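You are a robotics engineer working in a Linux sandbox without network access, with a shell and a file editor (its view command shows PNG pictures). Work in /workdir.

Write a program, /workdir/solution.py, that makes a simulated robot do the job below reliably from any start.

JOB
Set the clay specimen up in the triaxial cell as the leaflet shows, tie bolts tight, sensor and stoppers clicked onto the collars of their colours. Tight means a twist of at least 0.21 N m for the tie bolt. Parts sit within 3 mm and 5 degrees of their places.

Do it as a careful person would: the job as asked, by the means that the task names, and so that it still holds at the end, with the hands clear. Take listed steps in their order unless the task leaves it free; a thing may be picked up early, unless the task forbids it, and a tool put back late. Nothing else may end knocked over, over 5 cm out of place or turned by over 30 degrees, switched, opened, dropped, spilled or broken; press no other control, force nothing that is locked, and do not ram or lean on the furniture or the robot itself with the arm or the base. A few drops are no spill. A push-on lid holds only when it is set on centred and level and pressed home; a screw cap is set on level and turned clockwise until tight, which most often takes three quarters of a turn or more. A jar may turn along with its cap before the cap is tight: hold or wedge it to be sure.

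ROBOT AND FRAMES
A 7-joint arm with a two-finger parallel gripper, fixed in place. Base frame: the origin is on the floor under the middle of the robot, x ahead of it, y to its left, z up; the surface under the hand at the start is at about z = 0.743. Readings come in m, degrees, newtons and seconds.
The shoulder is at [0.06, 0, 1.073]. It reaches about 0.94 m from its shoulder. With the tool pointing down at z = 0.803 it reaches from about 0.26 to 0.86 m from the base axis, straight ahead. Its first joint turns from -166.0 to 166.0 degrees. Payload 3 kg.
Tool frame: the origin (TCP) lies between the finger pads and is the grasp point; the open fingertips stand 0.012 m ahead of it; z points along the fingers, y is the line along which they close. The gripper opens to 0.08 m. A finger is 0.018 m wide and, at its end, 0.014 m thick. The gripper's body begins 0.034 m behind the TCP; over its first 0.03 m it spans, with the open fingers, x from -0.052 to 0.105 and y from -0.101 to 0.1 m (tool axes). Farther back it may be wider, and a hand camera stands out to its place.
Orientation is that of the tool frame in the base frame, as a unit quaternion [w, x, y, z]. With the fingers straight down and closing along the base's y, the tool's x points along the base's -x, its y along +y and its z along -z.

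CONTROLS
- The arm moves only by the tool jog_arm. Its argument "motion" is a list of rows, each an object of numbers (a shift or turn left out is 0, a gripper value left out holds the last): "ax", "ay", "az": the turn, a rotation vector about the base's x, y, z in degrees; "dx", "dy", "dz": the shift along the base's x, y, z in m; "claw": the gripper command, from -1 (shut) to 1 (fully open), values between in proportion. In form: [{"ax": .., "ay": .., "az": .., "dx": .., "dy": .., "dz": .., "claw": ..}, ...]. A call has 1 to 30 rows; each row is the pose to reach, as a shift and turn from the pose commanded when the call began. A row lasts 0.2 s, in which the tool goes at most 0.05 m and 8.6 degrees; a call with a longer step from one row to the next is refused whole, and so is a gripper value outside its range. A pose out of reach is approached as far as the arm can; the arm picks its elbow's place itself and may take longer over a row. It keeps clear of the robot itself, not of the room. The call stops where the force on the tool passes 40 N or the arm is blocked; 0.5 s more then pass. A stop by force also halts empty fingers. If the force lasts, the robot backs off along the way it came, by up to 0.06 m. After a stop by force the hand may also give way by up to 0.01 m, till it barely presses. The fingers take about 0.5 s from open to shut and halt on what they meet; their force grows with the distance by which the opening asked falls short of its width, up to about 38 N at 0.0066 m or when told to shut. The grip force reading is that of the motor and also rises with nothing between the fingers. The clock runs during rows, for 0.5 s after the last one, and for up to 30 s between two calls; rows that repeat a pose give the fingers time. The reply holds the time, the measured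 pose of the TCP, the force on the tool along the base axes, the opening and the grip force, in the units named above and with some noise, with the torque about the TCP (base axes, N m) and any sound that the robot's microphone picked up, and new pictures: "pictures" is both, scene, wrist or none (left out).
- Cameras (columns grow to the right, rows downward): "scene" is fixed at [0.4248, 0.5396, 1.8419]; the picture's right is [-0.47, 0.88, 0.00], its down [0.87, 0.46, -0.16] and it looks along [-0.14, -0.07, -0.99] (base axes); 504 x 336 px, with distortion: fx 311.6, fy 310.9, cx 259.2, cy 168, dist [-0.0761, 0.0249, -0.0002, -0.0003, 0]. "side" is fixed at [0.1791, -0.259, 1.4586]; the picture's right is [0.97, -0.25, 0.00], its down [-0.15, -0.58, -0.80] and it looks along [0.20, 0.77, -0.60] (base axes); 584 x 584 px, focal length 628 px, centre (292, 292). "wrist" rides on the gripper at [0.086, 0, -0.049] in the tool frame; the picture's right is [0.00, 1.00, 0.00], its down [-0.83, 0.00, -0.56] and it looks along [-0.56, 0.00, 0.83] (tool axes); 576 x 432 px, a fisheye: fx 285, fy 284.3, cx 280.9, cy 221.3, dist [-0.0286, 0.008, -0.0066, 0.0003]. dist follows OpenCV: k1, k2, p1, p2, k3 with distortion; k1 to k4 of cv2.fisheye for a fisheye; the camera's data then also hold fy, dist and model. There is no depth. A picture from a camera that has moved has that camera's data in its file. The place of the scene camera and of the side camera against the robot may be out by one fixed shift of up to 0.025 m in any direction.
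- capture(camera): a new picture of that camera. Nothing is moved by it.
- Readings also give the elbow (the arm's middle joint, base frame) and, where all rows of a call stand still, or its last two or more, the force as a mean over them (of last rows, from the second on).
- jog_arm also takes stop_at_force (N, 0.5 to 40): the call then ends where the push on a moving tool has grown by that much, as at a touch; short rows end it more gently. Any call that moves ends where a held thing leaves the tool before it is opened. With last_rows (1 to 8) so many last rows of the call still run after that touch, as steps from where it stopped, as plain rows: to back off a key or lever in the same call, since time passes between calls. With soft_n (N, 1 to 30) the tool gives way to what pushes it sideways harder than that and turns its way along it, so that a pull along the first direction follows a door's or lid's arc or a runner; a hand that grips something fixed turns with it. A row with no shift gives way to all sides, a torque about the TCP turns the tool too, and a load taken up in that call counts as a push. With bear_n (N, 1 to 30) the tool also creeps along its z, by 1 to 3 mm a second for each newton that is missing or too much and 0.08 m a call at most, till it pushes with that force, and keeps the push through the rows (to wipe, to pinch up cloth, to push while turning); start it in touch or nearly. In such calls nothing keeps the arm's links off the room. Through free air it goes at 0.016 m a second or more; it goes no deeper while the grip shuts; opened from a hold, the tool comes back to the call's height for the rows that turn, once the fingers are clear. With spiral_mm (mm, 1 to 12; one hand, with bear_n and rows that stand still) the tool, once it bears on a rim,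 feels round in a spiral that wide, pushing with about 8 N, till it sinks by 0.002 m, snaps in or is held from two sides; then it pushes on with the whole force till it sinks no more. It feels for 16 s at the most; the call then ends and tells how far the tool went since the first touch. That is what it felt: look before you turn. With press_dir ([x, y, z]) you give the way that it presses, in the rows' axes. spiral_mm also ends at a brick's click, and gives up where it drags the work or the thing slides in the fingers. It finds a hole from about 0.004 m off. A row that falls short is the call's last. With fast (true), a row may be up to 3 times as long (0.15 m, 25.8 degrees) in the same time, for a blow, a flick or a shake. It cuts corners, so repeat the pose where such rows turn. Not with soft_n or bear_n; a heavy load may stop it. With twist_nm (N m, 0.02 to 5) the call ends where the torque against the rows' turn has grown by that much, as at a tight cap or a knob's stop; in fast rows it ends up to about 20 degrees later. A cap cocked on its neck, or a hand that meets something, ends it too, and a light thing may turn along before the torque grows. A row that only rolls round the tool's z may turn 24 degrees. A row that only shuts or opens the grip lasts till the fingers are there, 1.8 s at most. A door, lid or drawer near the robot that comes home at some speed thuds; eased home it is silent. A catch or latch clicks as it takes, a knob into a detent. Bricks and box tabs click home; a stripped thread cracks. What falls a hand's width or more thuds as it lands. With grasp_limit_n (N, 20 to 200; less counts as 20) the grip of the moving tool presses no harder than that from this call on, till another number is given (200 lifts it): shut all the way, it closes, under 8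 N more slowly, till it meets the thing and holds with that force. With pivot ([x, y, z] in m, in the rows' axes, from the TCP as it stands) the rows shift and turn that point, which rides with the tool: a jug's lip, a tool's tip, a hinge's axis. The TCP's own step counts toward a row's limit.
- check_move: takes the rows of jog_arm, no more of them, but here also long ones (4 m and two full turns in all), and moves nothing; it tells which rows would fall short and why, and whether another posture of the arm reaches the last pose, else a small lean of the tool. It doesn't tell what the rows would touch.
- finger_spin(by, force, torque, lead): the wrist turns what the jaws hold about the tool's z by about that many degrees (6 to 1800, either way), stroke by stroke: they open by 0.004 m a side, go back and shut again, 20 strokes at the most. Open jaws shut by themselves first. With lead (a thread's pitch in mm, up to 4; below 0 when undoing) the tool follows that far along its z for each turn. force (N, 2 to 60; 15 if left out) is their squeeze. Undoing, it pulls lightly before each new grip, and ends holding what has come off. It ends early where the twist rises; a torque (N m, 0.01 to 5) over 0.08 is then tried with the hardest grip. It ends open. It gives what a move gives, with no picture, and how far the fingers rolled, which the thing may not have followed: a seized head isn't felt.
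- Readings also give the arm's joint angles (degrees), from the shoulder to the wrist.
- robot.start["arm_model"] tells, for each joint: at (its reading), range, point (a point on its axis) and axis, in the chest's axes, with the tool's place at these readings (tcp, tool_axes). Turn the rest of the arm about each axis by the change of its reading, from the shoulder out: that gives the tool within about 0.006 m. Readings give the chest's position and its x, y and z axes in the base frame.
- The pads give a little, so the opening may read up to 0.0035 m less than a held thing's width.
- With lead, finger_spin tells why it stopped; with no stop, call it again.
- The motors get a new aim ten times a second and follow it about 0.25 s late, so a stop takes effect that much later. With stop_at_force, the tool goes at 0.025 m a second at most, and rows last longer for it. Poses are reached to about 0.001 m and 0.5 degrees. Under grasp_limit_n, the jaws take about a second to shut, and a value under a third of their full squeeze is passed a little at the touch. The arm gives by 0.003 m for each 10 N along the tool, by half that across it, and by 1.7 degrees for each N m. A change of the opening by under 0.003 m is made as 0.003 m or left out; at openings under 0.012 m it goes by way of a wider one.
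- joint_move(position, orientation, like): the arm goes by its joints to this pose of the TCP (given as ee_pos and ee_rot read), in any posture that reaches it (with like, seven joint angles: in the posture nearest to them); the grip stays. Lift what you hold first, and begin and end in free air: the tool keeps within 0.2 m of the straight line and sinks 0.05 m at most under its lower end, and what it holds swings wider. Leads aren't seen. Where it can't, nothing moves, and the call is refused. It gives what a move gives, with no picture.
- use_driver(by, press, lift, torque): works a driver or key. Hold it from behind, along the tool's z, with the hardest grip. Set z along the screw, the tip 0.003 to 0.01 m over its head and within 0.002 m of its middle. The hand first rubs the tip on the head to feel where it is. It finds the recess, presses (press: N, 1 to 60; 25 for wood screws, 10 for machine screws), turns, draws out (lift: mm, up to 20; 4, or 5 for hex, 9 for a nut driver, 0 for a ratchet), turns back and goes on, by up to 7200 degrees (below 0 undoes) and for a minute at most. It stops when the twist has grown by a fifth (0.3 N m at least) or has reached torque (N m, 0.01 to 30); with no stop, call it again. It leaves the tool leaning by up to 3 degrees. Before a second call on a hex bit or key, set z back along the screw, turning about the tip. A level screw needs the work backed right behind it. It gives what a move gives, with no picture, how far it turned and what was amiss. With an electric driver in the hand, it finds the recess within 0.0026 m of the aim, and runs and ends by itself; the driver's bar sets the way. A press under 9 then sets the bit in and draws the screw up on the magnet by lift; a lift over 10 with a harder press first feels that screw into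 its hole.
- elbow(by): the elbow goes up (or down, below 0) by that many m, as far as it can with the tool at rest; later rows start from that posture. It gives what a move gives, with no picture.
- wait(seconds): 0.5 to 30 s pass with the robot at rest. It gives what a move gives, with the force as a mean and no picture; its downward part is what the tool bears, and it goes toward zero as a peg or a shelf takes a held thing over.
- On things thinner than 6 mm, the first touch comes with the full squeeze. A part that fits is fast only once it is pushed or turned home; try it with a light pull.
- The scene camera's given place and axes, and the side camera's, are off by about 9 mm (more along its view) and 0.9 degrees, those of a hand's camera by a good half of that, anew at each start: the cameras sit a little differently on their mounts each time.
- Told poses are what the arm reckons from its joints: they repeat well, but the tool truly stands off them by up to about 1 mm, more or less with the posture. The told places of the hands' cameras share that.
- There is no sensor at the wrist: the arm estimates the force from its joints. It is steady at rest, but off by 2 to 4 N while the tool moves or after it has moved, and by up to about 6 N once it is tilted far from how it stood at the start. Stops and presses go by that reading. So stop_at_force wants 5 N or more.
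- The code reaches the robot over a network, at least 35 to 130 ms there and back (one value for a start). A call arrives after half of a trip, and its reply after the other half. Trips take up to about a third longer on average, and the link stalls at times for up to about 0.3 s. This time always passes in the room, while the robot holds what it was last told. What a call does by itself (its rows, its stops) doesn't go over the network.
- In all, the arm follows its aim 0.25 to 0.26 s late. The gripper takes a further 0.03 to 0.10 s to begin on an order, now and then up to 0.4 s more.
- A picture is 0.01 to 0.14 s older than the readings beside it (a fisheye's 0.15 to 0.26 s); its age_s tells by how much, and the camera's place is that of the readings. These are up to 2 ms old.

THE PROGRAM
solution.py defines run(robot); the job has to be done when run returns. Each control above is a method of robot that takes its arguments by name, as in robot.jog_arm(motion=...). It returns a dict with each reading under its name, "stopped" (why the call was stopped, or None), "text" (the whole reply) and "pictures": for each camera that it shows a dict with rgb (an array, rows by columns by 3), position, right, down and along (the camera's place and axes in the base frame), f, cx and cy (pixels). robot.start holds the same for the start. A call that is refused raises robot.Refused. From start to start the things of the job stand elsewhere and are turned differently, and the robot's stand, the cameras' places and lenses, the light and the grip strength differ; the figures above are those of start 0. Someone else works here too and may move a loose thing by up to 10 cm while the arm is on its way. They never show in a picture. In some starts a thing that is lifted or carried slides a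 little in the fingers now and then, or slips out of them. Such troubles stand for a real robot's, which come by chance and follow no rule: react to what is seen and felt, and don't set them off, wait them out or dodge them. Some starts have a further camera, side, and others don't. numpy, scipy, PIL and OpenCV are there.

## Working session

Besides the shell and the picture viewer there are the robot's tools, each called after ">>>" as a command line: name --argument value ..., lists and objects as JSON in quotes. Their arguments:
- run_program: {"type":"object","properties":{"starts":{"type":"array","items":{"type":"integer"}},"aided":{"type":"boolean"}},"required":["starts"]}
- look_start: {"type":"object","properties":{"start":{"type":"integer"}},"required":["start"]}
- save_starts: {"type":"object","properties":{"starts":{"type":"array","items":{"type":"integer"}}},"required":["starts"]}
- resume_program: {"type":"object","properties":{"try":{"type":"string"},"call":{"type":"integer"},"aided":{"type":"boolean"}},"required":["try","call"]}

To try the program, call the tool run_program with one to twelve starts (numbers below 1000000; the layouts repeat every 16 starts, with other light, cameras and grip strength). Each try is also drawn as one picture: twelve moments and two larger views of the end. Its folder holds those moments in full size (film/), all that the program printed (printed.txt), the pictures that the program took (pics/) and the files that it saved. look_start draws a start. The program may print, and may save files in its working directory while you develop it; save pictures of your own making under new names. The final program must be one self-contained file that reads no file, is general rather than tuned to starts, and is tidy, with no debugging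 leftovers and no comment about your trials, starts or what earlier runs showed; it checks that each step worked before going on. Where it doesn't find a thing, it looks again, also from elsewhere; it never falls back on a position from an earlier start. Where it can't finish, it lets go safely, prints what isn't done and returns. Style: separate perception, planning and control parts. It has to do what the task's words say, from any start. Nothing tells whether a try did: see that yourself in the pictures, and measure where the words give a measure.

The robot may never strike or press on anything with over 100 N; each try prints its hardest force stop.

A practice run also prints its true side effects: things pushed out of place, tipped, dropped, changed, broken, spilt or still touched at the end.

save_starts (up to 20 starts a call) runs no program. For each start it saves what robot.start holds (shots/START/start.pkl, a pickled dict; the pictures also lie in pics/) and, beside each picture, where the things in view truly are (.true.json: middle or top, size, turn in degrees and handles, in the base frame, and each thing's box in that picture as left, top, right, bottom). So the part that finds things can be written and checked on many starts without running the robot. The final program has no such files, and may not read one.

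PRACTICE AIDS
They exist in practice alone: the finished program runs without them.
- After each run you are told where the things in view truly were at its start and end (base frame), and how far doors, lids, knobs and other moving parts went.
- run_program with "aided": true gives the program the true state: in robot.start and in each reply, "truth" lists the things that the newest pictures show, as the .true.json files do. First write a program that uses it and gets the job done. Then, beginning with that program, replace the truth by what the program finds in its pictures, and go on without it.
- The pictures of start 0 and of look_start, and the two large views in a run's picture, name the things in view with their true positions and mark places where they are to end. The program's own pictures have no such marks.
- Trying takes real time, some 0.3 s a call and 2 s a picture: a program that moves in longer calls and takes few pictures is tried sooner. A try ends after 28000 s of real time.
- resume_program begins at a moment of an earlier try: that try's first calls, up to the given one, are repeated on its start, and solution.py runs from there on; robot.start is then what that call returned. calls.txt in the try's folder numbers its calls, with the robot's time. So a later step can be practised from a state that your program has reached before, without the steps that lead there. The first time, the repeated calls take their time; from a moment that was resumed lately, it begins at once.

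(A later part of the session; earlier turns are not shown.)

View /workdir/tmp/a.png

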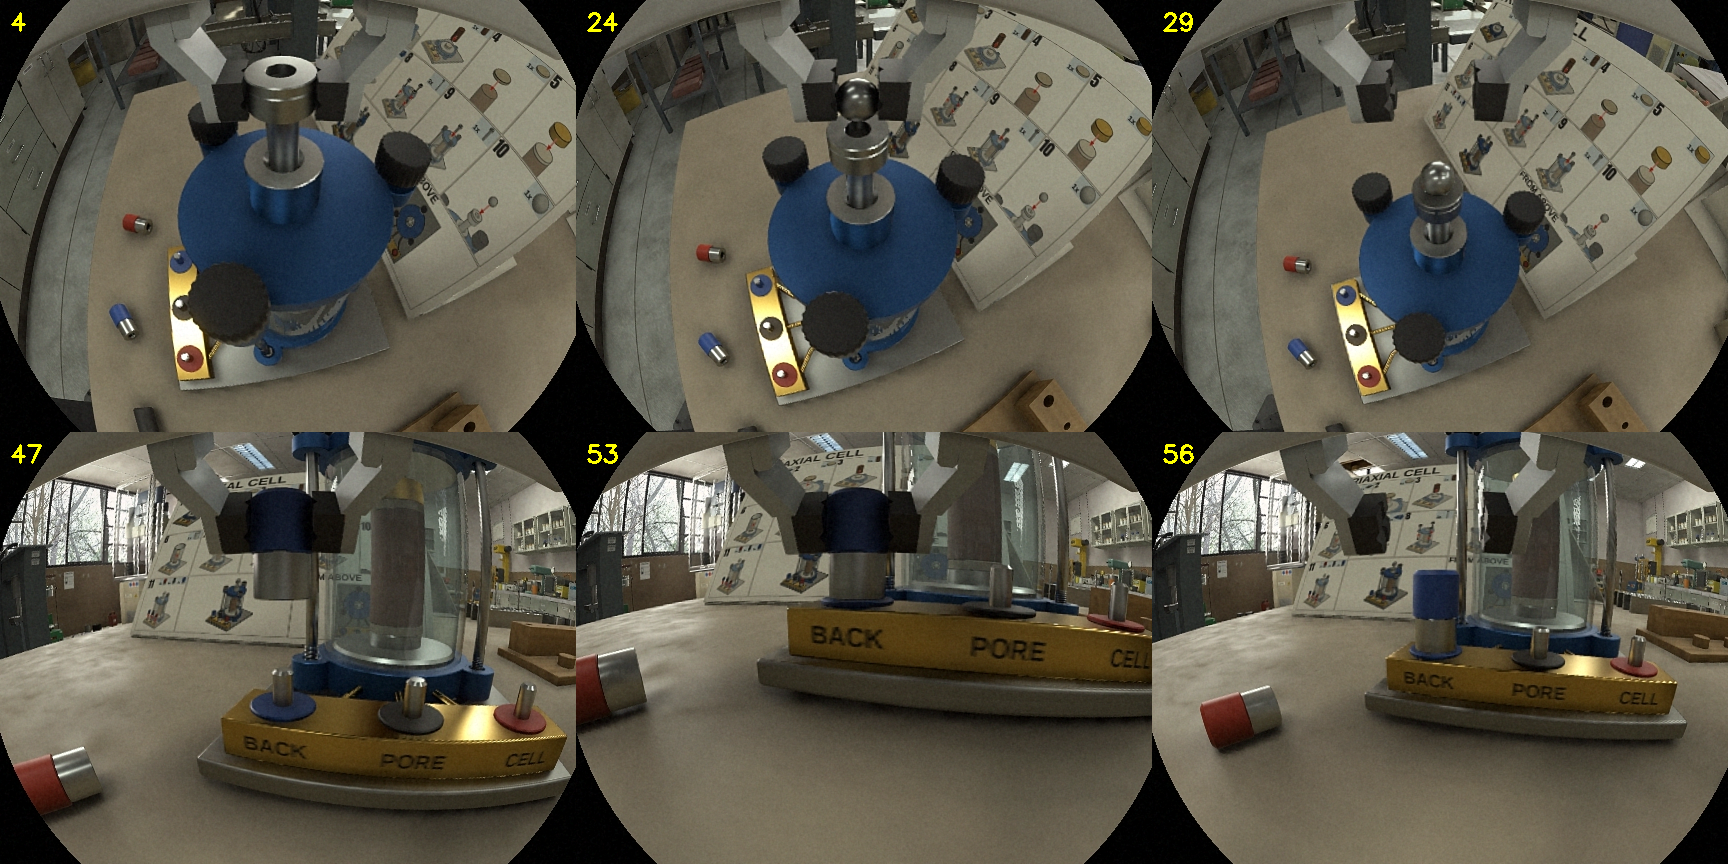

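```bash
cd /workdir && ls && wc -l src/* && cat mk.sh && cat src/a_base.py src/b_solids.py src/c_parts.py src/c_things.py
```

```text
calls.py
ctl.py
dv.py
exp1.py
exp2.py
exp3.py
exp4.py
geo.py
mk.sh
old
pics
pics.py
rec.py
rep.py
replay.py
runs
shots
solution.py
src
start0
tmp
  118 src/a_base.py
  204 src/b_solids.py
   68 src/c_parts.py
   58 src/c_things.py
  168 src/d_view.py
  177 src/e_fit.py
  180 src/f_scene.py
  300 src/g_plan.py
   67 src/h_arm.py
  144 src/i_job.py
 1484 total
#!/bin/bash
# usage: mk.sh extra files...
cd /workdir; cat src/*.py "$@" > solution.py; python3 -c "import ast;ast.parse(open('solution.py').read())"
"""Sets a clay specimen up in a triaxial cell, in the order that the leaflet shows.

Sections: geometry, the parts' shapes, perception, planning, control, the job.
Lengths are in metres and angles in degrees; a pose is a 4 x 4 matrix in the base frame.
"""
import functools
import heapq
import itertools
from dataclasses import dataclass, field

import cv2
import numpy as np
from scipy import ndimage
from scipy.spatial.transform import Rotation

MM = 0.001
UP = np.array([0.0, 0.0, 1.0])


class Failure(Exception):
    """A step could not be done."""


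class Dropped(Failure):
    """The held part has left the fingers."""


# ======================================================================================
# Geometry
# ======================================================================================

def pose(position=(0, 0, 0), rotation=np.eye(3)):
    T = np.eye(4)
    T[:3, :3] = rotation
    T[:3, 3] = position
    return T


def turn(x=0.0, y=0.0, z=0.0):
    """The rotation matrix of a rotation vector."""
    return cv2.Rodrigues(np.radians([float(x), float(y), float(z)]))[0]


def turn_vector(R):
    return Rotation.from_matrix(R).as_rotvec(degrees=True)


def inverse(T):
    return pose(-T[:3, :3].T @ T[:3, 3], T[:3, :3].T)


def apply(T, points):
    return np.asarray(points, float) @ T[:3, :3].T + T[:3, 3]


def shifted(T, shift):
    return pose(T[:3, 3] + shift, T[:3, :3])


def raised(T, by):
    return shifted(T, by * UP)


def at_height(T, z):
    return raised(T, z - T[2, 3])


def unit(v):
    return v / (np.linalg.norm(v, axis=-1, keepdims=True) + 1e-12)


def heading(v):
    return float(np.degrees(np.arctan2(v[1], v[0])))


def direction(angle):
    return turn(z=angle)[:, 0]


def wrap(angle, period=360.0):
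    return (angle + period / 2) % period - period / 2


def angle_between(a, b):
    return float(np.degrees(np.arctan2(np.linalg.norm(np.cross(a, b)), np.dot(a, b))))


def aligning(a, b):
    """The smallest rotation that takes direction a to direction b."""
    return turn(*(unit(np.cross(a, b)) * angle_between(a, b)))


def tilt(T):
    return angle_between(T[:3, 2], UP)


def is_lying(T):
    return 45 < tilt(T) < 135


def distance(A, B):
    return float(np.linalg.norm(A[:3, 3] - B[:3, 3]))


def flat_distance(A, B):
    return float(np.linalg.norm(A[:2, 3] - B[:2, 3]))


def between(A, B, share):
    w = turn_vector(B[:3, :3] @ A[:3, :3].T)
    return pose(A[:3, 3] + share * (B[:3, 3] - A[:3, 3]), turn(*(share * w)) @ A[:3, :3])


def hand_rotation(yaw, pitch=0.0):
    """Fingers down and the camera looking toward yaw; pitch swings the fingers that way."""
    return turn(z=yaw) @ turn(y=180.0 - pitch)


# ======================================================================================
# Shapes
# ======================================================================================

class Drum:
    """An upright cylinder or tube in a part's own frame, given in millimetres."""

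    def __init__(self, radius, bottom, top, at=(0, 0), bore=0.0, colour=None, edges="bts"):
        self.radius, self.bottom, self.top, self.bore = radius * MM, bottom * MM, top * MM, bore * MM
        self.at = np.array(at, float) * MM
        self.colour = colour
        self.edges = edges  # which edges show: b(ottom), t(op), s(ides), i(nner top)

    def ring(self, radius, z, spacing):
        a = np.linspace(0, 2 * np.pi, max(8, int(2 * np.pi * radius / spacing)), endpoint=False)
        c, s = np.cos(a), np.sin(a)
        return np.c_[self.at[0] + radius * c, self.at[1] + radius * s, z + 0 * a], np.c_[-s, c, 0 * a]

    def outline(self, eye, spacing):
        """Runs of edge points with their tangents, as seen from the eye."""
        rings = {"b": (self.radius, self.bottom), "t": (self.radius, self.top), "i": (self.bore, self.top)}
        runs = [self.ring(*rings[edge], spacing) for edge in self.edges if edge in rings]
        toward = eye[:2] - self.at
        if "s" in self.edges and np.linalg.norm(toward) > 1.05 * self.radius:
            half = np.arccos(self.radius / np.linalg.norm(toward))
            for a in np.arctan2(toward[1], toward[0]) + np.array([-half, half]):
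                foot = self.at + self.radius * np.array([np.cos(a), np.sin(a)])
                runs.append(line_run(np.r_[foot, self.bottom], np.r_[foot, self.top], spacing))
        return runs

    def hides(self, points, eye, grow):
        ray, offset = eye - points, points[:, :2] - self.at
        a = (ray[:, :2] ** 2).sum(1) + 1e-14
        b = (ray[:, :2] * offset).sum(1)
        square = b * b - a * ((offset ** 2).sum(1) - (self.radius + grow) ** 2)
        root = np.sqrt(np.maximum(square, 0))
        ends = (np.array([[self.bottom - grow], [self.top + grow]]) - points[:, 2]) / (ray[:, 2] + 1e-12)
        enter = np.maximum(np.maximum((-b - root) / a, ends.min(0)), 0)
        leave = np.minimum(np.minimum((-b + root) / a, ends.max(0)), 1)
        return (square > 0) & (enter < leave)

    def gap_to(self, points):
        r = np.linalg.norm(points[:, :2] - self.at, axis=1)
        across = np.maximum(r - self.radius, self.bore - r if self.bore else -1)
        along = np.maximum(points[:, 2] - self.top, self.bottom - points[:, 2])
        return outside_distance(np.c_[across, along])

    def skin(self, spacing):
        """Points on the surface."""
        count = max(1, int(np.ceil((self.top - self.bottom) / spacing)))
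        rings = [(self.radius, z) for z in np.linspace(self.bottom, self.top, count + 1)]
        rings += itertools.product(np.arange(self.radius - spacing, self.bore, -spacing), (self.bottom, self.top))
        return np.vstack([self.ring(r, z, spacing)[0] for r, z in rings])

    def core(self):
        """Points well inside, which show the solid's colour from any side."""
        r = (self.radius + self.bore) / 2
        heights = self.bottom + np.array([0.3, 0.7]) * (self.top - self.bottom)
        return np.vstack([self.ring(r, z, 1.0)[0] for z in heights])


class Sphere(Drum):
    """A ball that rests on its frame's origin."""

    def __init__(self, radius):
        super().__init__(radius, 0, 2 * radius)

    def outline(self, eye, spacing):
        points, tangents = self.ring(self.radius, 0.0, spacing)
        R = aligning(UP, eye - self.radius * UP)
        return [(points @ R.T + self.radius * UP, tangents @ R.T)]

    def hides(self, points, eye, grow):
        ray, offset = unit(eye - points), self.radius * UP - points
        nearest = np.maximum((ray * offset).sum(1), 0)[:, None] * ray
        return np.linalg.norm(offset - nearest, axis=1) < 0.98 * self.radius + grow


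class Block:
    """A box in a part's own frame, given in millimetres."""

    def __init__(self, low, high, colour=None, edges="t"):
        self.low, self.high = np.array(low, float) * MM, np.array(high, float) * MM
        self.colour = colour
        self.edges = edges  # which edges show: b(ottom), t(op)

    def outline(self, eye, spacing):
        (x0, y0, z0), (x1, y1, z1) = self.low, self.high
        runs = []
        for edge in self.edges:
            z = z1 if edge == "t" else z0
            corners = np.array([[x0, y0, z], [x1, y0, z], [x1, y1, z], [x0, y1, z]])
            runs += [line_run(corners[i - 1], corners[i], spacing) for i in range(4)]
        return runs

    def hides(self, points, eye, grow):
        ends = (np.array([[self.low - grow], [self.high + grow]]) - points) / (eye - points + 1e-12)
        return np.maximum(ends.min(0).max(1), 0) < np.minimum(ends.max(0).min(1), 1)

    def gap_to(self, points):
        return outside_distance(np.maximum(points - self.high, self.low - points))

    def skin(self, spacing):
        counts = np.ceil((self.high - self.low) / spacing).astype(int) + 1
        points = grid(*map(np.linspace, self.low, self.high, counts))
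        return points[self.gap_to(points) > -1e-9]

    def core(self):
        return self.low + grid([0.1, 0.3, 0.7, 0.9], [0.25, 0.75], [0.9]) * (self.high - self.low)


class Easel(Block):
    """A box whose front leans back, so that its top edge stands at y = back."""

    def __init__(self, low, high, back):
        super().__init__(low, high)
        self.back = back * MM
        self.front = unit(np.array([0, self.low[2] - self.high[2], self.back - self.low[1]]))

    def outline(self, eye, spacing):
        (x0, y0, z0), (x1, _, z1) = self.low, self.high
        corners = np.array([[x0, y0, z0], [x1, y0, z0], [x1, self.back, z1], [x0, self.back, z1]])
        return [line_run(corners[i - 1], corners[i], spacing) for i in range(4)]

    def hides(self, points, eye, grow):
        before, eye_before = (points - self.low) @ self.front, (eye - self.low) @ self.front
        through = points + (before / (before - eye_before + 1e-12))[:, None] * (eye - points)
        return (before * np.sign(eye_before) < -MM) & (super().gap_to(through) < grow)

    def gap_to(self, points):
        return np.maximum(super().gap_to(points), (points - self.low) @ self.front)


class Lines:
    """Straight edges without a body: each path is a list of corners in millimetres."""

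    colour = None

    def __init__(self, *paths):
        self.paths = [np.array(path, float) * MM for path in paths]

    def outline(self, eye, spacing):
        return [line_run(a, b, spacing) for path in self.paths for a, b in zip(path, path[1:])]

    def hides(self, points, eye, grow):
        return np.zeros(len(points), bool)


def grid(*axes):
    return np.stack(np.meshgrid(*axes, indexing="ij"), -1).reshape(-1, len(axes))


def line_run(start, end, spacing):
    count = max(1, int(np.linalg.norm(end - start) / spacing))
    shares = (np.arange(count)[:, None] + 0.5) / count
    return start + shares * (end - start), np.tile(unit(end - start), (count, 1))


def outside_distance(excess):
    return np.linalg.norm(np.maximum(excess, 0), axis=1) + np.minimum(excess.max(1), 0)


class Shape:
    """A rigid thing made of drums and blocks."""

    def __init__(self, *solids, fused=(), clear=False):
        self.solids = solids + tuple(fused)
        self.fused = fused  # solids cast in one piece, with no edges between their tops
        self.clear = clear

    def outline(self, eye, spacing):
        """The edge points that the eye sees, their tangents and the number of their run."""
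        runs = [run for solid in self.solids for run in solid.outline(eye, spacing)]
        points, tangents = (np.vstack(column) for column in zip(*runs))
        numbers = np.repeat(np.arange(len(runs)), [len(run[0]) for run in runs])
        seen = ~self.hides(points, eye, -0.1 * MM)
        for solid in self.fused:
            seen &= (solid.gap_to(points - 0.2 * MM * UP) > -0.1 * MM) | (solid.gap_to(points) > 0.1 * MM)
        return points[seen], tangents[seen], numbers[seen]

    def hides(self, points, eye, grow):
        if self.clear:
            return np.zeros(len(points), bool)
        return np.any([solid.hides(points, eye, grow) for solid in self.solids], axis=0)

    def gap_to(self, points):
        return np.min([solid.gap_to(points) for solid in self.solids], axis=0)

    def skin(self, spacing):
        return np.vstack([solid.skin(spacing) for solid in self.solids])

    def points(self):
        return self.skin(10 * MM)

    def middle(self):
        return (self.points.min(0) + self.points.max(0)) / 2

    def radius(self):
        return np.linalg.norm(self.points - self.middle, axis=1).max()


# The cell base's frame: origin on the bench under the pedestal, y away from the collars.
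LUG_ANGLES = (90, 210, 330)
LUGS = [62 * direction(angle)[:2] for angle in LUG_ANGLES]
COLLARS = [(-50, -101.9), (0, -101.9), (50, -101.9)]

BASE = Shape(
    Block((-79, -124, 0), (79, 81.7, 11)),
    Drum(44.2, 30.3, 33.3, edges="bt"),
    Drum(19, 33.3, 44, edges="t"),
    Block((-69.3, -117.4, 11), (69.3, -86.2, 29), colour="brass"),
    *[Drum(13, 29, 30.3, at, edges="t") for at in COLLARS],
    *[Drum(4.2, 30.3, 46, at, edges="") for at in COLLARS],
    fused=[Drum(54.8, 11, 30, bore=45, colour="blue", edges="ts")]
    + [Drum(12.3, 11, 30, at, edges="ts") for at in LUGS])
DISC = Shape(Drum(19, 0, 6.3))
SPECIMEN = Shape(Drum(18.9, 0.2, 75.8, colour="clay"))
PLATEN = Shape(Drum(18.7, 0.2, 15.8, colour="brass"))
WALL = Shape(Drum(50, 0, 130, bore=44.8, edges="btsi"), clear=True)
HEAD = Shape(
    Drum(16.8, 15.5, 41.8, bore=8.3, edges="ts"),
    fused=[Drum(54.8, 4, 15.2, bore=20, colour="blue")]
    + [Drum(12.3, 4, 15.2, at, bore=6, colour="blue") for at in LUGS])
BOLT = Shape(Drum(3.8, 0, 160, edges="bs"), Drum(13.5, 160.2, 175.8, colour="black"))
PISTON = Shape(Drum(6, 0, 75.5, edges="bs"), Drum(11.9, 75.5, 89, bore=4.8, edges="btsi"))
BALL = Shape(Sphere(8))


def plug(length, colour):
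    """A stopper or the sensor: a steel socket, mouth down, under a coloured cap."""
    return Shape(Drum(9.9, 0.2, 15.7, edges="bs"), Drum(10.9, 15.7, length - 2, colour=colour, edges="bs"),
                 Drum(9.1, length - 2, length - 0.2, edges="t"))


# The holder's frame: origin on the bench under its board, y toward the bolts.
HOLDER_DISCS = [(-85.5, -28.5, 22), (-10.5, -28.5, 22)]
HOLDER_BOLTS = [(-60.5, 34.5, 10), (-0.5, 34.5, 10), (59.5, 34.5, 10)]
HOLDER_BALL = (60, -28.5, 24.5)
HOLDER = Shape(
    Block((-135, -60, 0), (135, 60, 10)),
    Block((-121, 14, 10), (83.5, 54, 45.3)),
    Drum(5.7, 44, 45.5, (-106, 34), edges="t"),
    Drum(8.5, 10, 27, HOLDER_BALL[:2], edges="s"),
    *[Drum(10, 10, 21.5, place[:2], edges="") for place in HOLDER_DISCS])

# The leaflet's frame: origin on the bench under the middle of its lower edge, y toward its back.
LEAFLET = Shape(Easel((-210, 0, 5), (210, 193, 264), back=149))


def fingers(gap):
    """The two fingers in the tool frame."""
    half = gap / MM / 2
    steps = [((-9, 0, -7), (9, 15, 12)), ((-10, 6, -18), (10, 23, -7)), ((-10.5, 7, -34), (10.5, 27, -18))]
    return [Block((x0, y, z0), (x1, y + y1 - y0, z1))
            for (x0, y0, z0), (x1, y1, z1) in steps for y in (half + y0, -half - y1)]


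PALM = [Block((-22, -102, -60), (22, 102, -34)), Block((-30, -104, -108), (30, 104, -60))]
WRIST = [
    Block((-52, -30, -110), (-22, 30, -45.5)),
    Block((22, -22, -110), (97, 22, -43)),
    Block((97, -22, -105), (116, 22, -58)),
    Block((-28, -100, -155), (28, 100, -108)),
    Drum(48, -290, -100)]
OPEN_PADS = Shape(Lines(*[np.array(path) * (1, side, 1) + (0, 0.3, 0) for side in (1, -1) for path in (
    [(8.8, 41, 10.2), (8.8, 49.2, 10.2), (8.8, 49.5, -4.85)],
    [(8.8, 41, -4.85), (8.8, 48.5, -4.85), (-8.8, 48.5, -4.85), (-8.8, 41, -4.85)])]))


@dataclass(eq=False)
class Thing:
    """Something on the bench. Its pose is None while it is not known."""

    name: str
    shape: Shape
    pose: np.ndarray = field(default=None, init=False)


@dataclass(eq=False)
class Part(Thing):
    """A part of the cell, and how it is handled. Sizes in millimetres, along its own axis."""

    length: float
    width: float  # between the fingers
    hold: float  # where the fingers take it
    seat: tuple  # its place in the cell base's frame
    rise: float = 12  # how far over its seat it is free
    depth: float = 3  # how far ahead of the TCP the held point lies
    rim: float = 0  # how far from the axis it is held
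    squeeze: float = 200  # N
    turns: tuple = tuple(range(0, 360, 15))  # the turns about the axis at which it fits
    reversible: bool = False
    rolls: bool = False  # it may lie on its side
    sure: float = 0.4  # the least match score at which it counts as seen
    carrier: Thing = field(default=None, init=False)  # what it stands on, if not the bench


HEAD_SEAT = 156
BOLT_SEAT = 11


def cell_parts():
    """The parts by their kind, in the leaflet's order."""
    def disc(name, height):
        return Part(name, DISC, 6.3, 38, 3.2, (0, 0, height), depth=9.6, reversible=True)

    def push_fit(name, length, colour, hold):
        return Part(name, plug(length, colour), length, 22, hold, None, rise=22, rolls=True, sure=0.35)

    return {
        "stack": [
            disc("lower porous disc", 44),
            Part("clay specimen", SPECIMEN, 76, 38, 60, (0, 0, 50.3), squeeze=20, reversible=True, rolls=True),
            disc("upper porous disc", 126.3),
            Part("top platen", PLATEN, 16, 38, 9, (0, 0, 132.6), depth=6, reversible=True)],
        "wall": [Part("cell wall", WALL, 130, 5, 118, (0, 0, 30), rise=132, rim=47.4, reversible=True, rolls=True,
                      sure=0.2)],
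        "head": [Part("cell head", HEAD, 42, 34, 31, (0, 0, HEAD_SEAT), turns=(0, 120, 240))],
        "bolts": [Part(f"tie bolt {number}", BOLT, 176, 28, 168.5, (*lug, BOLT_SEAT), rise=168, depth=6, rolls=True)
                  for number, lug in enumerate(LUGS, 1)],
        "piston": [Part("loading piston", PISTON, 89, 24, 82, (0, 0, 148.6), rise=57, rolls=True, sure=0.35)],
        "ball": [Part("steel ball", BALL, 16, 16, 8, (0, 0, 236), depth=8, sure=0.3)],
        "plugs": [push_fit("blue stopper", 38, "blue", 27), push_fit("pressure sensor", 52, "black", 34),
                  push_fit("red stopper", 38, "red", 27)],
    }
```

```bash
cd /workdir && cat src/d_view.py src/e_fit.py
```

```text
# ======================================================================================
# Perception
# ======================================================================================

FAINT_EDGE = 0.04  # a relative change of colour per pixel that the grain can make too
OPPONENTS = np.array([[0.58, 0.58, 0.58], [1.2, -1.2, 0], [0.7, 0.7, -1.4]], np.float32).T  # hue counts more


def sample(image, pixels):
    """Bilinear samples of an image at any array of pixels; zero outside of it."""
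    flat = np.asarray(pixels, np.float32).reshape(-1, 2)
    width = 1024
    padded = np.vstack([flat, np.zeros((width - len(flat) % width, 2), np.float32)])
    values = cv2.remap(image, padded.reshape(-1, width, 2), None, cv2.INTER_LINEAR)
    return values.reshape((-1,) + image.shape[2:])[:len(flat)].reshape(pixels.shape[:-1] + image.shape[2:])


def ramp(value, low, high):
    return np.clip((value - low) / (high - low), 0, 1)


def edge_directions(rgb):
    """For each pixel the doubled angle of its edge as a vector, near zero where no edge is."""
    image = np.log(cv2.GaussianBlur(rgb, (0, 0), 0.6) + 20) @ OPPONENTS
    gx, gy = (cv2.Sobel(image, cv2.CV_32F, *order, scale=1 / 8) for order in ((1, 0), (0, 1)))
    xx, yy, xy = (cv2.GaussianBlur(g.sum(2), (0, 0), 1.0) for g in (gx * gx, gy * gy, gx * gy))
    return np.dstack([xx - yy, 2 * xy]) / (xx + yy + 2 * np.median(xx + yy))[..., None]


def colour_maps(rgb, valid):
    """For each colour of the parts, how much each pixel looks like it (0 to 1)."""
    usual = np.median(rgb[valid > 0], axis=0)
    r, g, b = np.moveaxis(np.log(rgb + 4) - 0.5 * np.log(usual / usual.mean()), 2, 0)
    light = rgb.mean(2) / usual.mean()
    maps = {
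        "blue": ramp(b - r, 0.25, 0.6) * ramp(b - g, 0.05, 0.2),
        "red": ramp(r - g, 0.45, 0.65) * ramp(g - b, 0.6, 0.4),
        "clay": ramp(r - g, 0.1, 0.22) * ramp(r - g, 0.65, 0.52) * ramp(g - b, -0.06, 0.04) * ramp(light, 1.05, 0.85),
        "brass": np.maximum(ramp(g - b, 0.25, 0.42) * ramp(r - g, -0.05, 0.1), ramp(light, 1.4, 1.7)),
        "black": ramp(light, 0.85, 0.65) * ramp(np.abs(r - b + 0.04), 0.35, 0.2),
    }
    return {name: (value * valid).astype(np.float32) for name, value in maps.items()}


def is_hidden(points, eye, things):
    """Which points have one of the things, given as (shape, pose), between them and the eye."""
    hidden = np.zeros(len(points), bool)
    rays = unit(points - eye)
    for shape, T in things:
        near = np.linalg.norm(np.cross(rays, apply(T, shape.middle) - eye), axis=1) < shape.radius + MM
        if near.any():
            back = inverse(T)
            hidden[near] |= shape.hides(apply(back, points[near]), apply(back, eye), MM)
    return hidden


class View:
    """A picture with its camera. `cover` lists what hides a share of it, as (shape, pose)."""

    def __init__(self, picture):
        axes = np.array([picture["right"], picture["down"], picture["along"]], float).T
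        self.told = pose(picture["position"], Rotation.from_matrix(axes).as_matrix())
        self.pose = self.told
        self.focal = np.array([picture["f"], picture.get("fy", picture["f"])])
        self.centre = np.array([picture["cx"], picture["cy"]])
        self.lens = np.array(picture.get("dist", np.zeros(5)), float)
        self.fisheye = picture.get("model") == "fisheye"
        self.tool, self.cover = None, []
        rgb = np.asarray(picture["rgb"], np.float32)
        self.rgb = cv2.GaussianBlur(rgb, (0, 0), 0.7)
        self.valid = self.lit_area(rgb)
        self.edges = edge_directions(self.rgb) * self.valid[..., None]
        self.colours = colour_maps(self.rgb, self.valid)

    def lit_area(self, rgb):
        """1 where the lens draws the room, 0 in the black corners and at the border."""
        labels, _ = ndimage.label(cv2.blur(rgb.max(2), (5, 5)) < 12)
        corners = labels[[0, 0, -1, -1], [0, -1, 0, -1]]
        lit = ~np.isin(labels, corners[corners > 0])
        return ndimage.binary_erosion(lit, iterations=8).astype(np.float32)

    @property
    def eye(self):
        return self.pose[:3, 3]

    def pixels(self, local):
        """Pixels of points given in the camera's axes."""
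        x, y, z, k = local[..., 0], local[..., 1], local[..., 2], self.lens
        r = np.hypot(x, y) + 1e-9
        if self.fisheye:
            angle = np.minimum(np.arctan2(r, z), 1.5)
            t = angle * angle
            scale = angle * (1 + t * (k[0] + t * (k[1] + t * (k[2] + t * k[3])))) / r
        else:
            z = np.maximum(z, 0.4 * r)
            t = (r / z) ** 2
            scale = (1 + t * (k[0] + t * (k[1] + t * k[4]))) / z
        return local[..., :2] * scale[..., None] * self.focal + self.centre

    def project(self, points):
        return self.pixels(apply(inverse(self.pose), points))

    def shows(self, points, hidden_by=()):
        """Which points lie in the picture with nothing in front of them."""
        inside = sample(self.valid, self.project(points)) > 0.99
        return inside & ~is_hidden(points, self.eye, list(self.cover) + list(hidden_by))

    def pixel_size(self, point):
        return float(np.linalg.norm(point - self.eye) / self.focal[0])

    def normals(self, points, tangents):
        """The pixels of edge points, and the directions across the edge there."""
        pixels = self.project(points)
        along = unit(self.project(points + 1e-4 * tangents) - pixels)
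        return pixels, np.stack([along[..., 1], -along[..., 0]], -1)

    def nearest_edges(self, pixels, normals, reach):
        """How far along each normal the likeliest edge lies, and its weight from 0 to 1."""
        steps = np.arange(-np.ceil(2 * reach) - 1.5, np.ceil(2 * reach) + 1.6, 0.5)
        along = np.stack([-normals[:, 1], normals[:, 0]], -1)
        across = pixels[:, None] + steps[:, None] * normals[:, None]
        profile = np.mean([sample(self.rgb, across + t * along[:, None]) for t in (-1.5, 0, 1.5)], axis=0)
        slope = np.linalg.norm((profile[:, 2:] - profile[:, :-2]) @ OPPONENTS, axis=2)
        slope /= profile.mean((1, 2))[:, None] + 20
        before, here, after = slope[:, :-2], slope[:, 1:-1], slope[:, 2:]
        merit = ((here >= before) & (here > after)) * np.sqrt(here) * here ** 2 / (here ** 2 + FAINT_EDGE ** 2)
        merit *= np.exp(-0.5 * (steps[2:-2] / reach) ** 2)
        best = np.arange(len(pixels)), merit.argmax(1)
        curve = np.minimum(before[best] - 2 * here[best] + after[best], -1e-9)
        offsets = steps[2:-2][best[1]] + np.clip(0.25 * (before[best] - after[best]) / curve, -0.5, 0.5)
        return offsets, (merit[best] > 0) * here[best] ** 2 / (here[best] ** 2 + FAINT_EDGE ** 2)


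class EdgeMatch:
    """A shape's outline in one view, tied to the edges found near it."""

    def __init__(self, view, shape, T, reach, hidden_by=()):
        spacing = 2.5 * view.pixel_size(T[:3, 3])
        points, tangents, _ = shape.outline(apply(inverse(T), view.eye), spacing)
        seen = view.shows(apply(T, points), hidden_by) | (shape is OPEN_PADS)
        self.view, self.points, self.share = view, points[seen], seen.mean()
        pixels, self.normals = view.normals(apply(T, self.points), tangents[seen] @ T[:3, :3].T)
        self.offsets, self.weights = view.nearest_edges(pixels, self.normals, reach)
        self.found = pixels + self.offsets[:, None] * self.normals

    def errors(self, T):
        return ((self.view.project(apply(T, self.points)) - self.found) * self.normals).sum(1)


def robust_solve(errors, values, weights, slack, scale):
    """Gauss-Newton steps on pixel errors, outliers set aside; slack bounds each value loosely."""
    base = errors(values)
    J = np.array([errors(values + 0.02 * e) - base for e in np.eye(len(values))]).T / 0.02
    prior = np.diag(1 / np.square(slack))
    step = np.zeros(len(values))
    for _ in range(4):
        w = weights / (1 + ((base + J @ step) / scale) ** 2) ** 2
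        step = -np.linalg.solve(J.T @ (J * w[:, None]) + prior, J.T @ (w * base) + prior @ values)
    return values + step


def nudged(T, values, about=None):
    """T shifted by values[:3] (mm) and turned by values[3:] about a point (its origin)."""
    about = T[:3, 3] if about is None else about
    R = turn(*values[3:6])
    return pose(about + values[:3] * MM - R @ about, R) @ T


FIXED = 1e-4
ON_BENCH = (20, 20, FIXED, FIXED, FIXED, 10)  # slack of a fit: shifts in mm, then turns
LEANING = (5, 5, FIXED, 2, 2, FIXED)


def fit(shape, T, views, slack=ON_BENCH, reaches=(3, 2, 1.5, 1, 1), hidden_by=(), axes=None):
    """The pose near T at which the outline lies on the pictures' edges.

    The slack is given along the axes of the pose `axes`, and the shape turns about its origin.
    """
    axes = pose(T[:3, 3]) if axes is None else axes
    local = inverse(axes) @ T
    values = np.zeros(6)
    for reach in reaches:
        matches = [EdgeMatch(view, shape, axes @ nudged(local, values), reach, hidden_by) for view in views]

        def errors(trial):
            moved = axes @ nudged(local, trial)
            return np.concatenate([match.errors(moved) for match in matches])

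        weights = np.concatenate([match.weights for match in matches])
        values = robust_solve(errors, values, weights, slack, reach)
    return axes @ nudged(local, values)


def colour_scores(shape, T, shifts, view):
    """How well the shape's colours show, for each shift of it."""
    scores = [sample(view.colours[solid.colour], view.project(apply(T, solid.core()) + shifts[:, None])).mean(1)
              for solid in shape.solids if solid.colour]
    return np.mean(scores, axis=0) if scores else np.ones(len(shifts))


def match_scores(shape, T, shifts, views, hidden_by=(), spacing=4.0):
    """How well the pictures bear out the shape at T (0 to 1), for each shift of it."""
    edge, colour, total = np.zeros(len(shifts)), np.zeros(len(shifts)), 1e-9
    for view in views:
        points, tangents, _ = shape.outline(apply(inverse(T), view.eye), spacing * view.pixel_size(T[:3, 3]))
        points, tangents = apply(T, points), tangents @ T[:3, :3].T
        seen = view.shows(points, hidden_by)
        if seen.mean() < 0.25:
            continue
        points, tangents = points[seen], tangents[seen]
        nx, ny = view.normals(points, tangents)[1].T
        weights = 1 - (unit(points - view.eye) * tangents).sum(1) ** 2  # foreshortened edges count less
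        found = sample(view.edges, view.project(points + shifts[:, None]))
        edge += found[..., 0] @ (weights * (nx * nx - ny * ny)) + found[..., 1] @ (weights * 2 * nx * ny)
        colour += colour_scores(shape, T, shifts, view) * weights.sum()
        total += weights.sum()
    return edge / total * (0.3 + 0.7 * ramp(colour / total, 0.05, 0.5))


def match_score(shape, T, views, hidden_by=()):
    return float(match_scores(shape, T, np.zeros((1, 3)), views, hidden_by, spacing=2.5)[0])


def square_of_shifts(reach, step):
    side = np.arange(-round(reach / step), round(reach / step) + 1) * step
    return grid(side, side, [0.0])


def best_match(shape, poses, shifts, views, hidden_by=()):
    """The best of the poses under all the shifts, as (score, pose)."""
    results = []
    for T in poses:
        scores = match_scores(shape, T, shifts, views, hidden_by)
        results.append((float(scores.max()), shifted(T, shifts[scores.argmax()])))
    return max(results, key=lambda result: result[0])


def find_base(view, bench):
    """The cell base in one picture: a blue ring round a steel middle, as (score, pose)."""
    places = grid(np.arange(-1.0, 1.0, 0.006), np.arange(-1.0, 1.0, 0.006), [bench + 30 * MM])
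    places = places[(np.linalg.norm(places[:, :2], axis=1) < 1.0) & view.shows(places)]
    spokes = np.array([direction(angle) for angle in range(0, 360, 30)])
    ring, middle = (sample(view.colours["blue"], view.project(places[:, None] + radius * spokes)).mean(1)
                    for radius in (50 * MM, 30 * MM))
    merit, results = ring - middle, []
    for _ in range(3):
        centre = places[merit.argmax()]
        merit[np.linalg.norm(places - centre, axis=1) < 0.05] = -1
        poses = [pose(centre - 30 * MM * UP, turn(z=yaw)) for yaw in range(0, 360, 3)]
        _, T = best_match(BASE, poses, square_of_shifts(0.009, 0.003), [view])
        T = fit(BASE, T, [view], slack=(20, 20, 5, FIXED, FIXED, 10))
        results.append((match_score(BASE, T, [view]), T))
    return max(results, key=lambda result: result[0])


def calibrate(views, base, correction, reaches, mount=None):
    """How the hand's camera truly sits, and the base's pose, from views of the base.

    With the camera's told mount, the pads of the open fingers count as well.
    """
    values = np.r_[np.zeros(6), correction[:3, 3] / MM, turn_vector(correction[:3, :3])]
    slack = (30, 30, 30, FIXED, FIXED, 10, 8, 8, 15, 1, 1, 1)
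    tools = [] if mount is None else [view.told @ inverse(mount) for view in views]

    def adopt(trial):
        change = pose(trial[6:9] * MM, turn(*trial[9:]))
        for view in views:
            view.pose = view.told @ change
        return change, nudged(base, trial)

    for reach in reaches:
        T = adopt(values)[1]
        on_base = [EdgeMatch(view, BASE, T, reach) for view in views]
        on_pads = [EdgeMatch(view, OPEN_PADS, tool, reach) for view, tool in zip(views, tools)]

        def errors(trial):
            moved = adopt(trial)[1]
            return np.concatenate([match.errors(moved) for match in on_base]
                                  + [match.errors(tool) for match, tool in zip(on_pads, tools)])

        weights = np.concatenate([match.weights for match in on_base] + [0.3 * match.weights for match in on_pads])
        values = robust_solve(errors, values, weights, slack, reach)
    return adopt(values)


def best_views(views, point, count):
    """The views that show the point from nearest by."""
    showing = [view for view in views if view.shows(point[None])[0]]
    return sorted(showing, key=lambda view: view.pixel_size(point))[:count]


def candidates(shape, rests, places, views, hidden_by=(), count=4, slack=ON_BENCH):
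    """The likeliest poses of a shape that rests at one of the places, as (score, pose), best first.

    A rest is a pose over a place, with the shape's coloured body above that place.
    """
    coloured = [solid for solid in shape.solids if solid.colour]
    if coloured:
        cores = [apply(rest, coloured[0].core()) for rest in rests]
        probes = np.unique(np.round([core.mean(0) + 0.7 * (core[0] - core.mean(0)) for core in cores], 2), axis=0)
        shown = [sample(view.colours[coloured[0].colour], view.project(places[:, None] + probes[:8])).mean(1)
                 for view in views]
        places = places[np.sort(shown, axis=0)[-min(2, len(views))] > 0.4]
    tiles = np.unique(np.floor(places[:, :2] / 0.06), axis=0, return_inverse=True)[1].ravel()
    rough = []
    for tile in np.unique(tiles):
        here = places[tiles == tile]
        centre = here.mean(0)
        near = best_views(views, centre + 0.03 * UP, 4)
        rough.append(best_match(shape, [shifted(rest, centre) for rest in rests], here - centre, near, hidden_by))
    results, tried = [], []
    for _, T in sorted(rough, key=lambda result: -result[0]):
        place = T[:3, 3] - next(rest for rest in rests if np.allclose(rest[:3, :3], T[:3, :3]))[:3, 3]
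        if len(results) < count and all(np.linalg.norm(place - other) > 0.02 for other in tried):
            tried.append(place)
            near = best_views(views, place + 0.03 * UP, 6) or views
            _, T = best_match(shape, [shifted(rest, place) for rest in rests], square_of_shifts(0.006, 0.0015),
                              near, hidden_by)
            T = fit(shape, T, near, slack, hidden_by=hidden_by)
            results.append((match_score(shape, T, near, hidden_by), T))
    return sorted(results, key=lambda result: -result[0])


def find_leaflet(views, base):
    """The leaflet on its stand behind the base, as (score, pose)."""
    poses = [base @ pose((0, 0.15, 0), turn(z=yaw)) for yaw in np.arange(-12, 13, 1.5)]
    _, T = best_match(LEAFLET, poses, square_of_shifts(0.25, 0.005), best_views(views, poses[0][:3, 3], 3))
    T = fit(LEAFLET, T, views, reaches=(5, 3, 2, 1.5, 1))
    return match_score(LEAFLET, T, views), T


def find_holder(places, views, hidden_by):
    """The parts holder, from the bolts that stand in it, as (score, pose)."""
    results = [(0.0, None)]
    for _, bolt in candidates(BOLT, [pose(10 * MM * UP)], places, views, hidden_by, slack=LEANING):
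        foot = bolt[:3, 3]
        poses = [pose(foot, turn(z=yaw)) @ pose(-MM * np.array(place))
                 for yaw in range(0, 360, 2) for place in HOLDER_BOLTS]
        near = best_views(views, foot, 3) or views
        _, T = best_match(HOLDER, poses, square_of_shifts(0.002, 0.002), near, hidden_by)
        T = fit(HOLDER, T, views, hidden_by=hidden_by)
        results.append((match_score(HOLDER, T, near, hidden_by), T))
    return max(results, key=lambda result: result[0])
```

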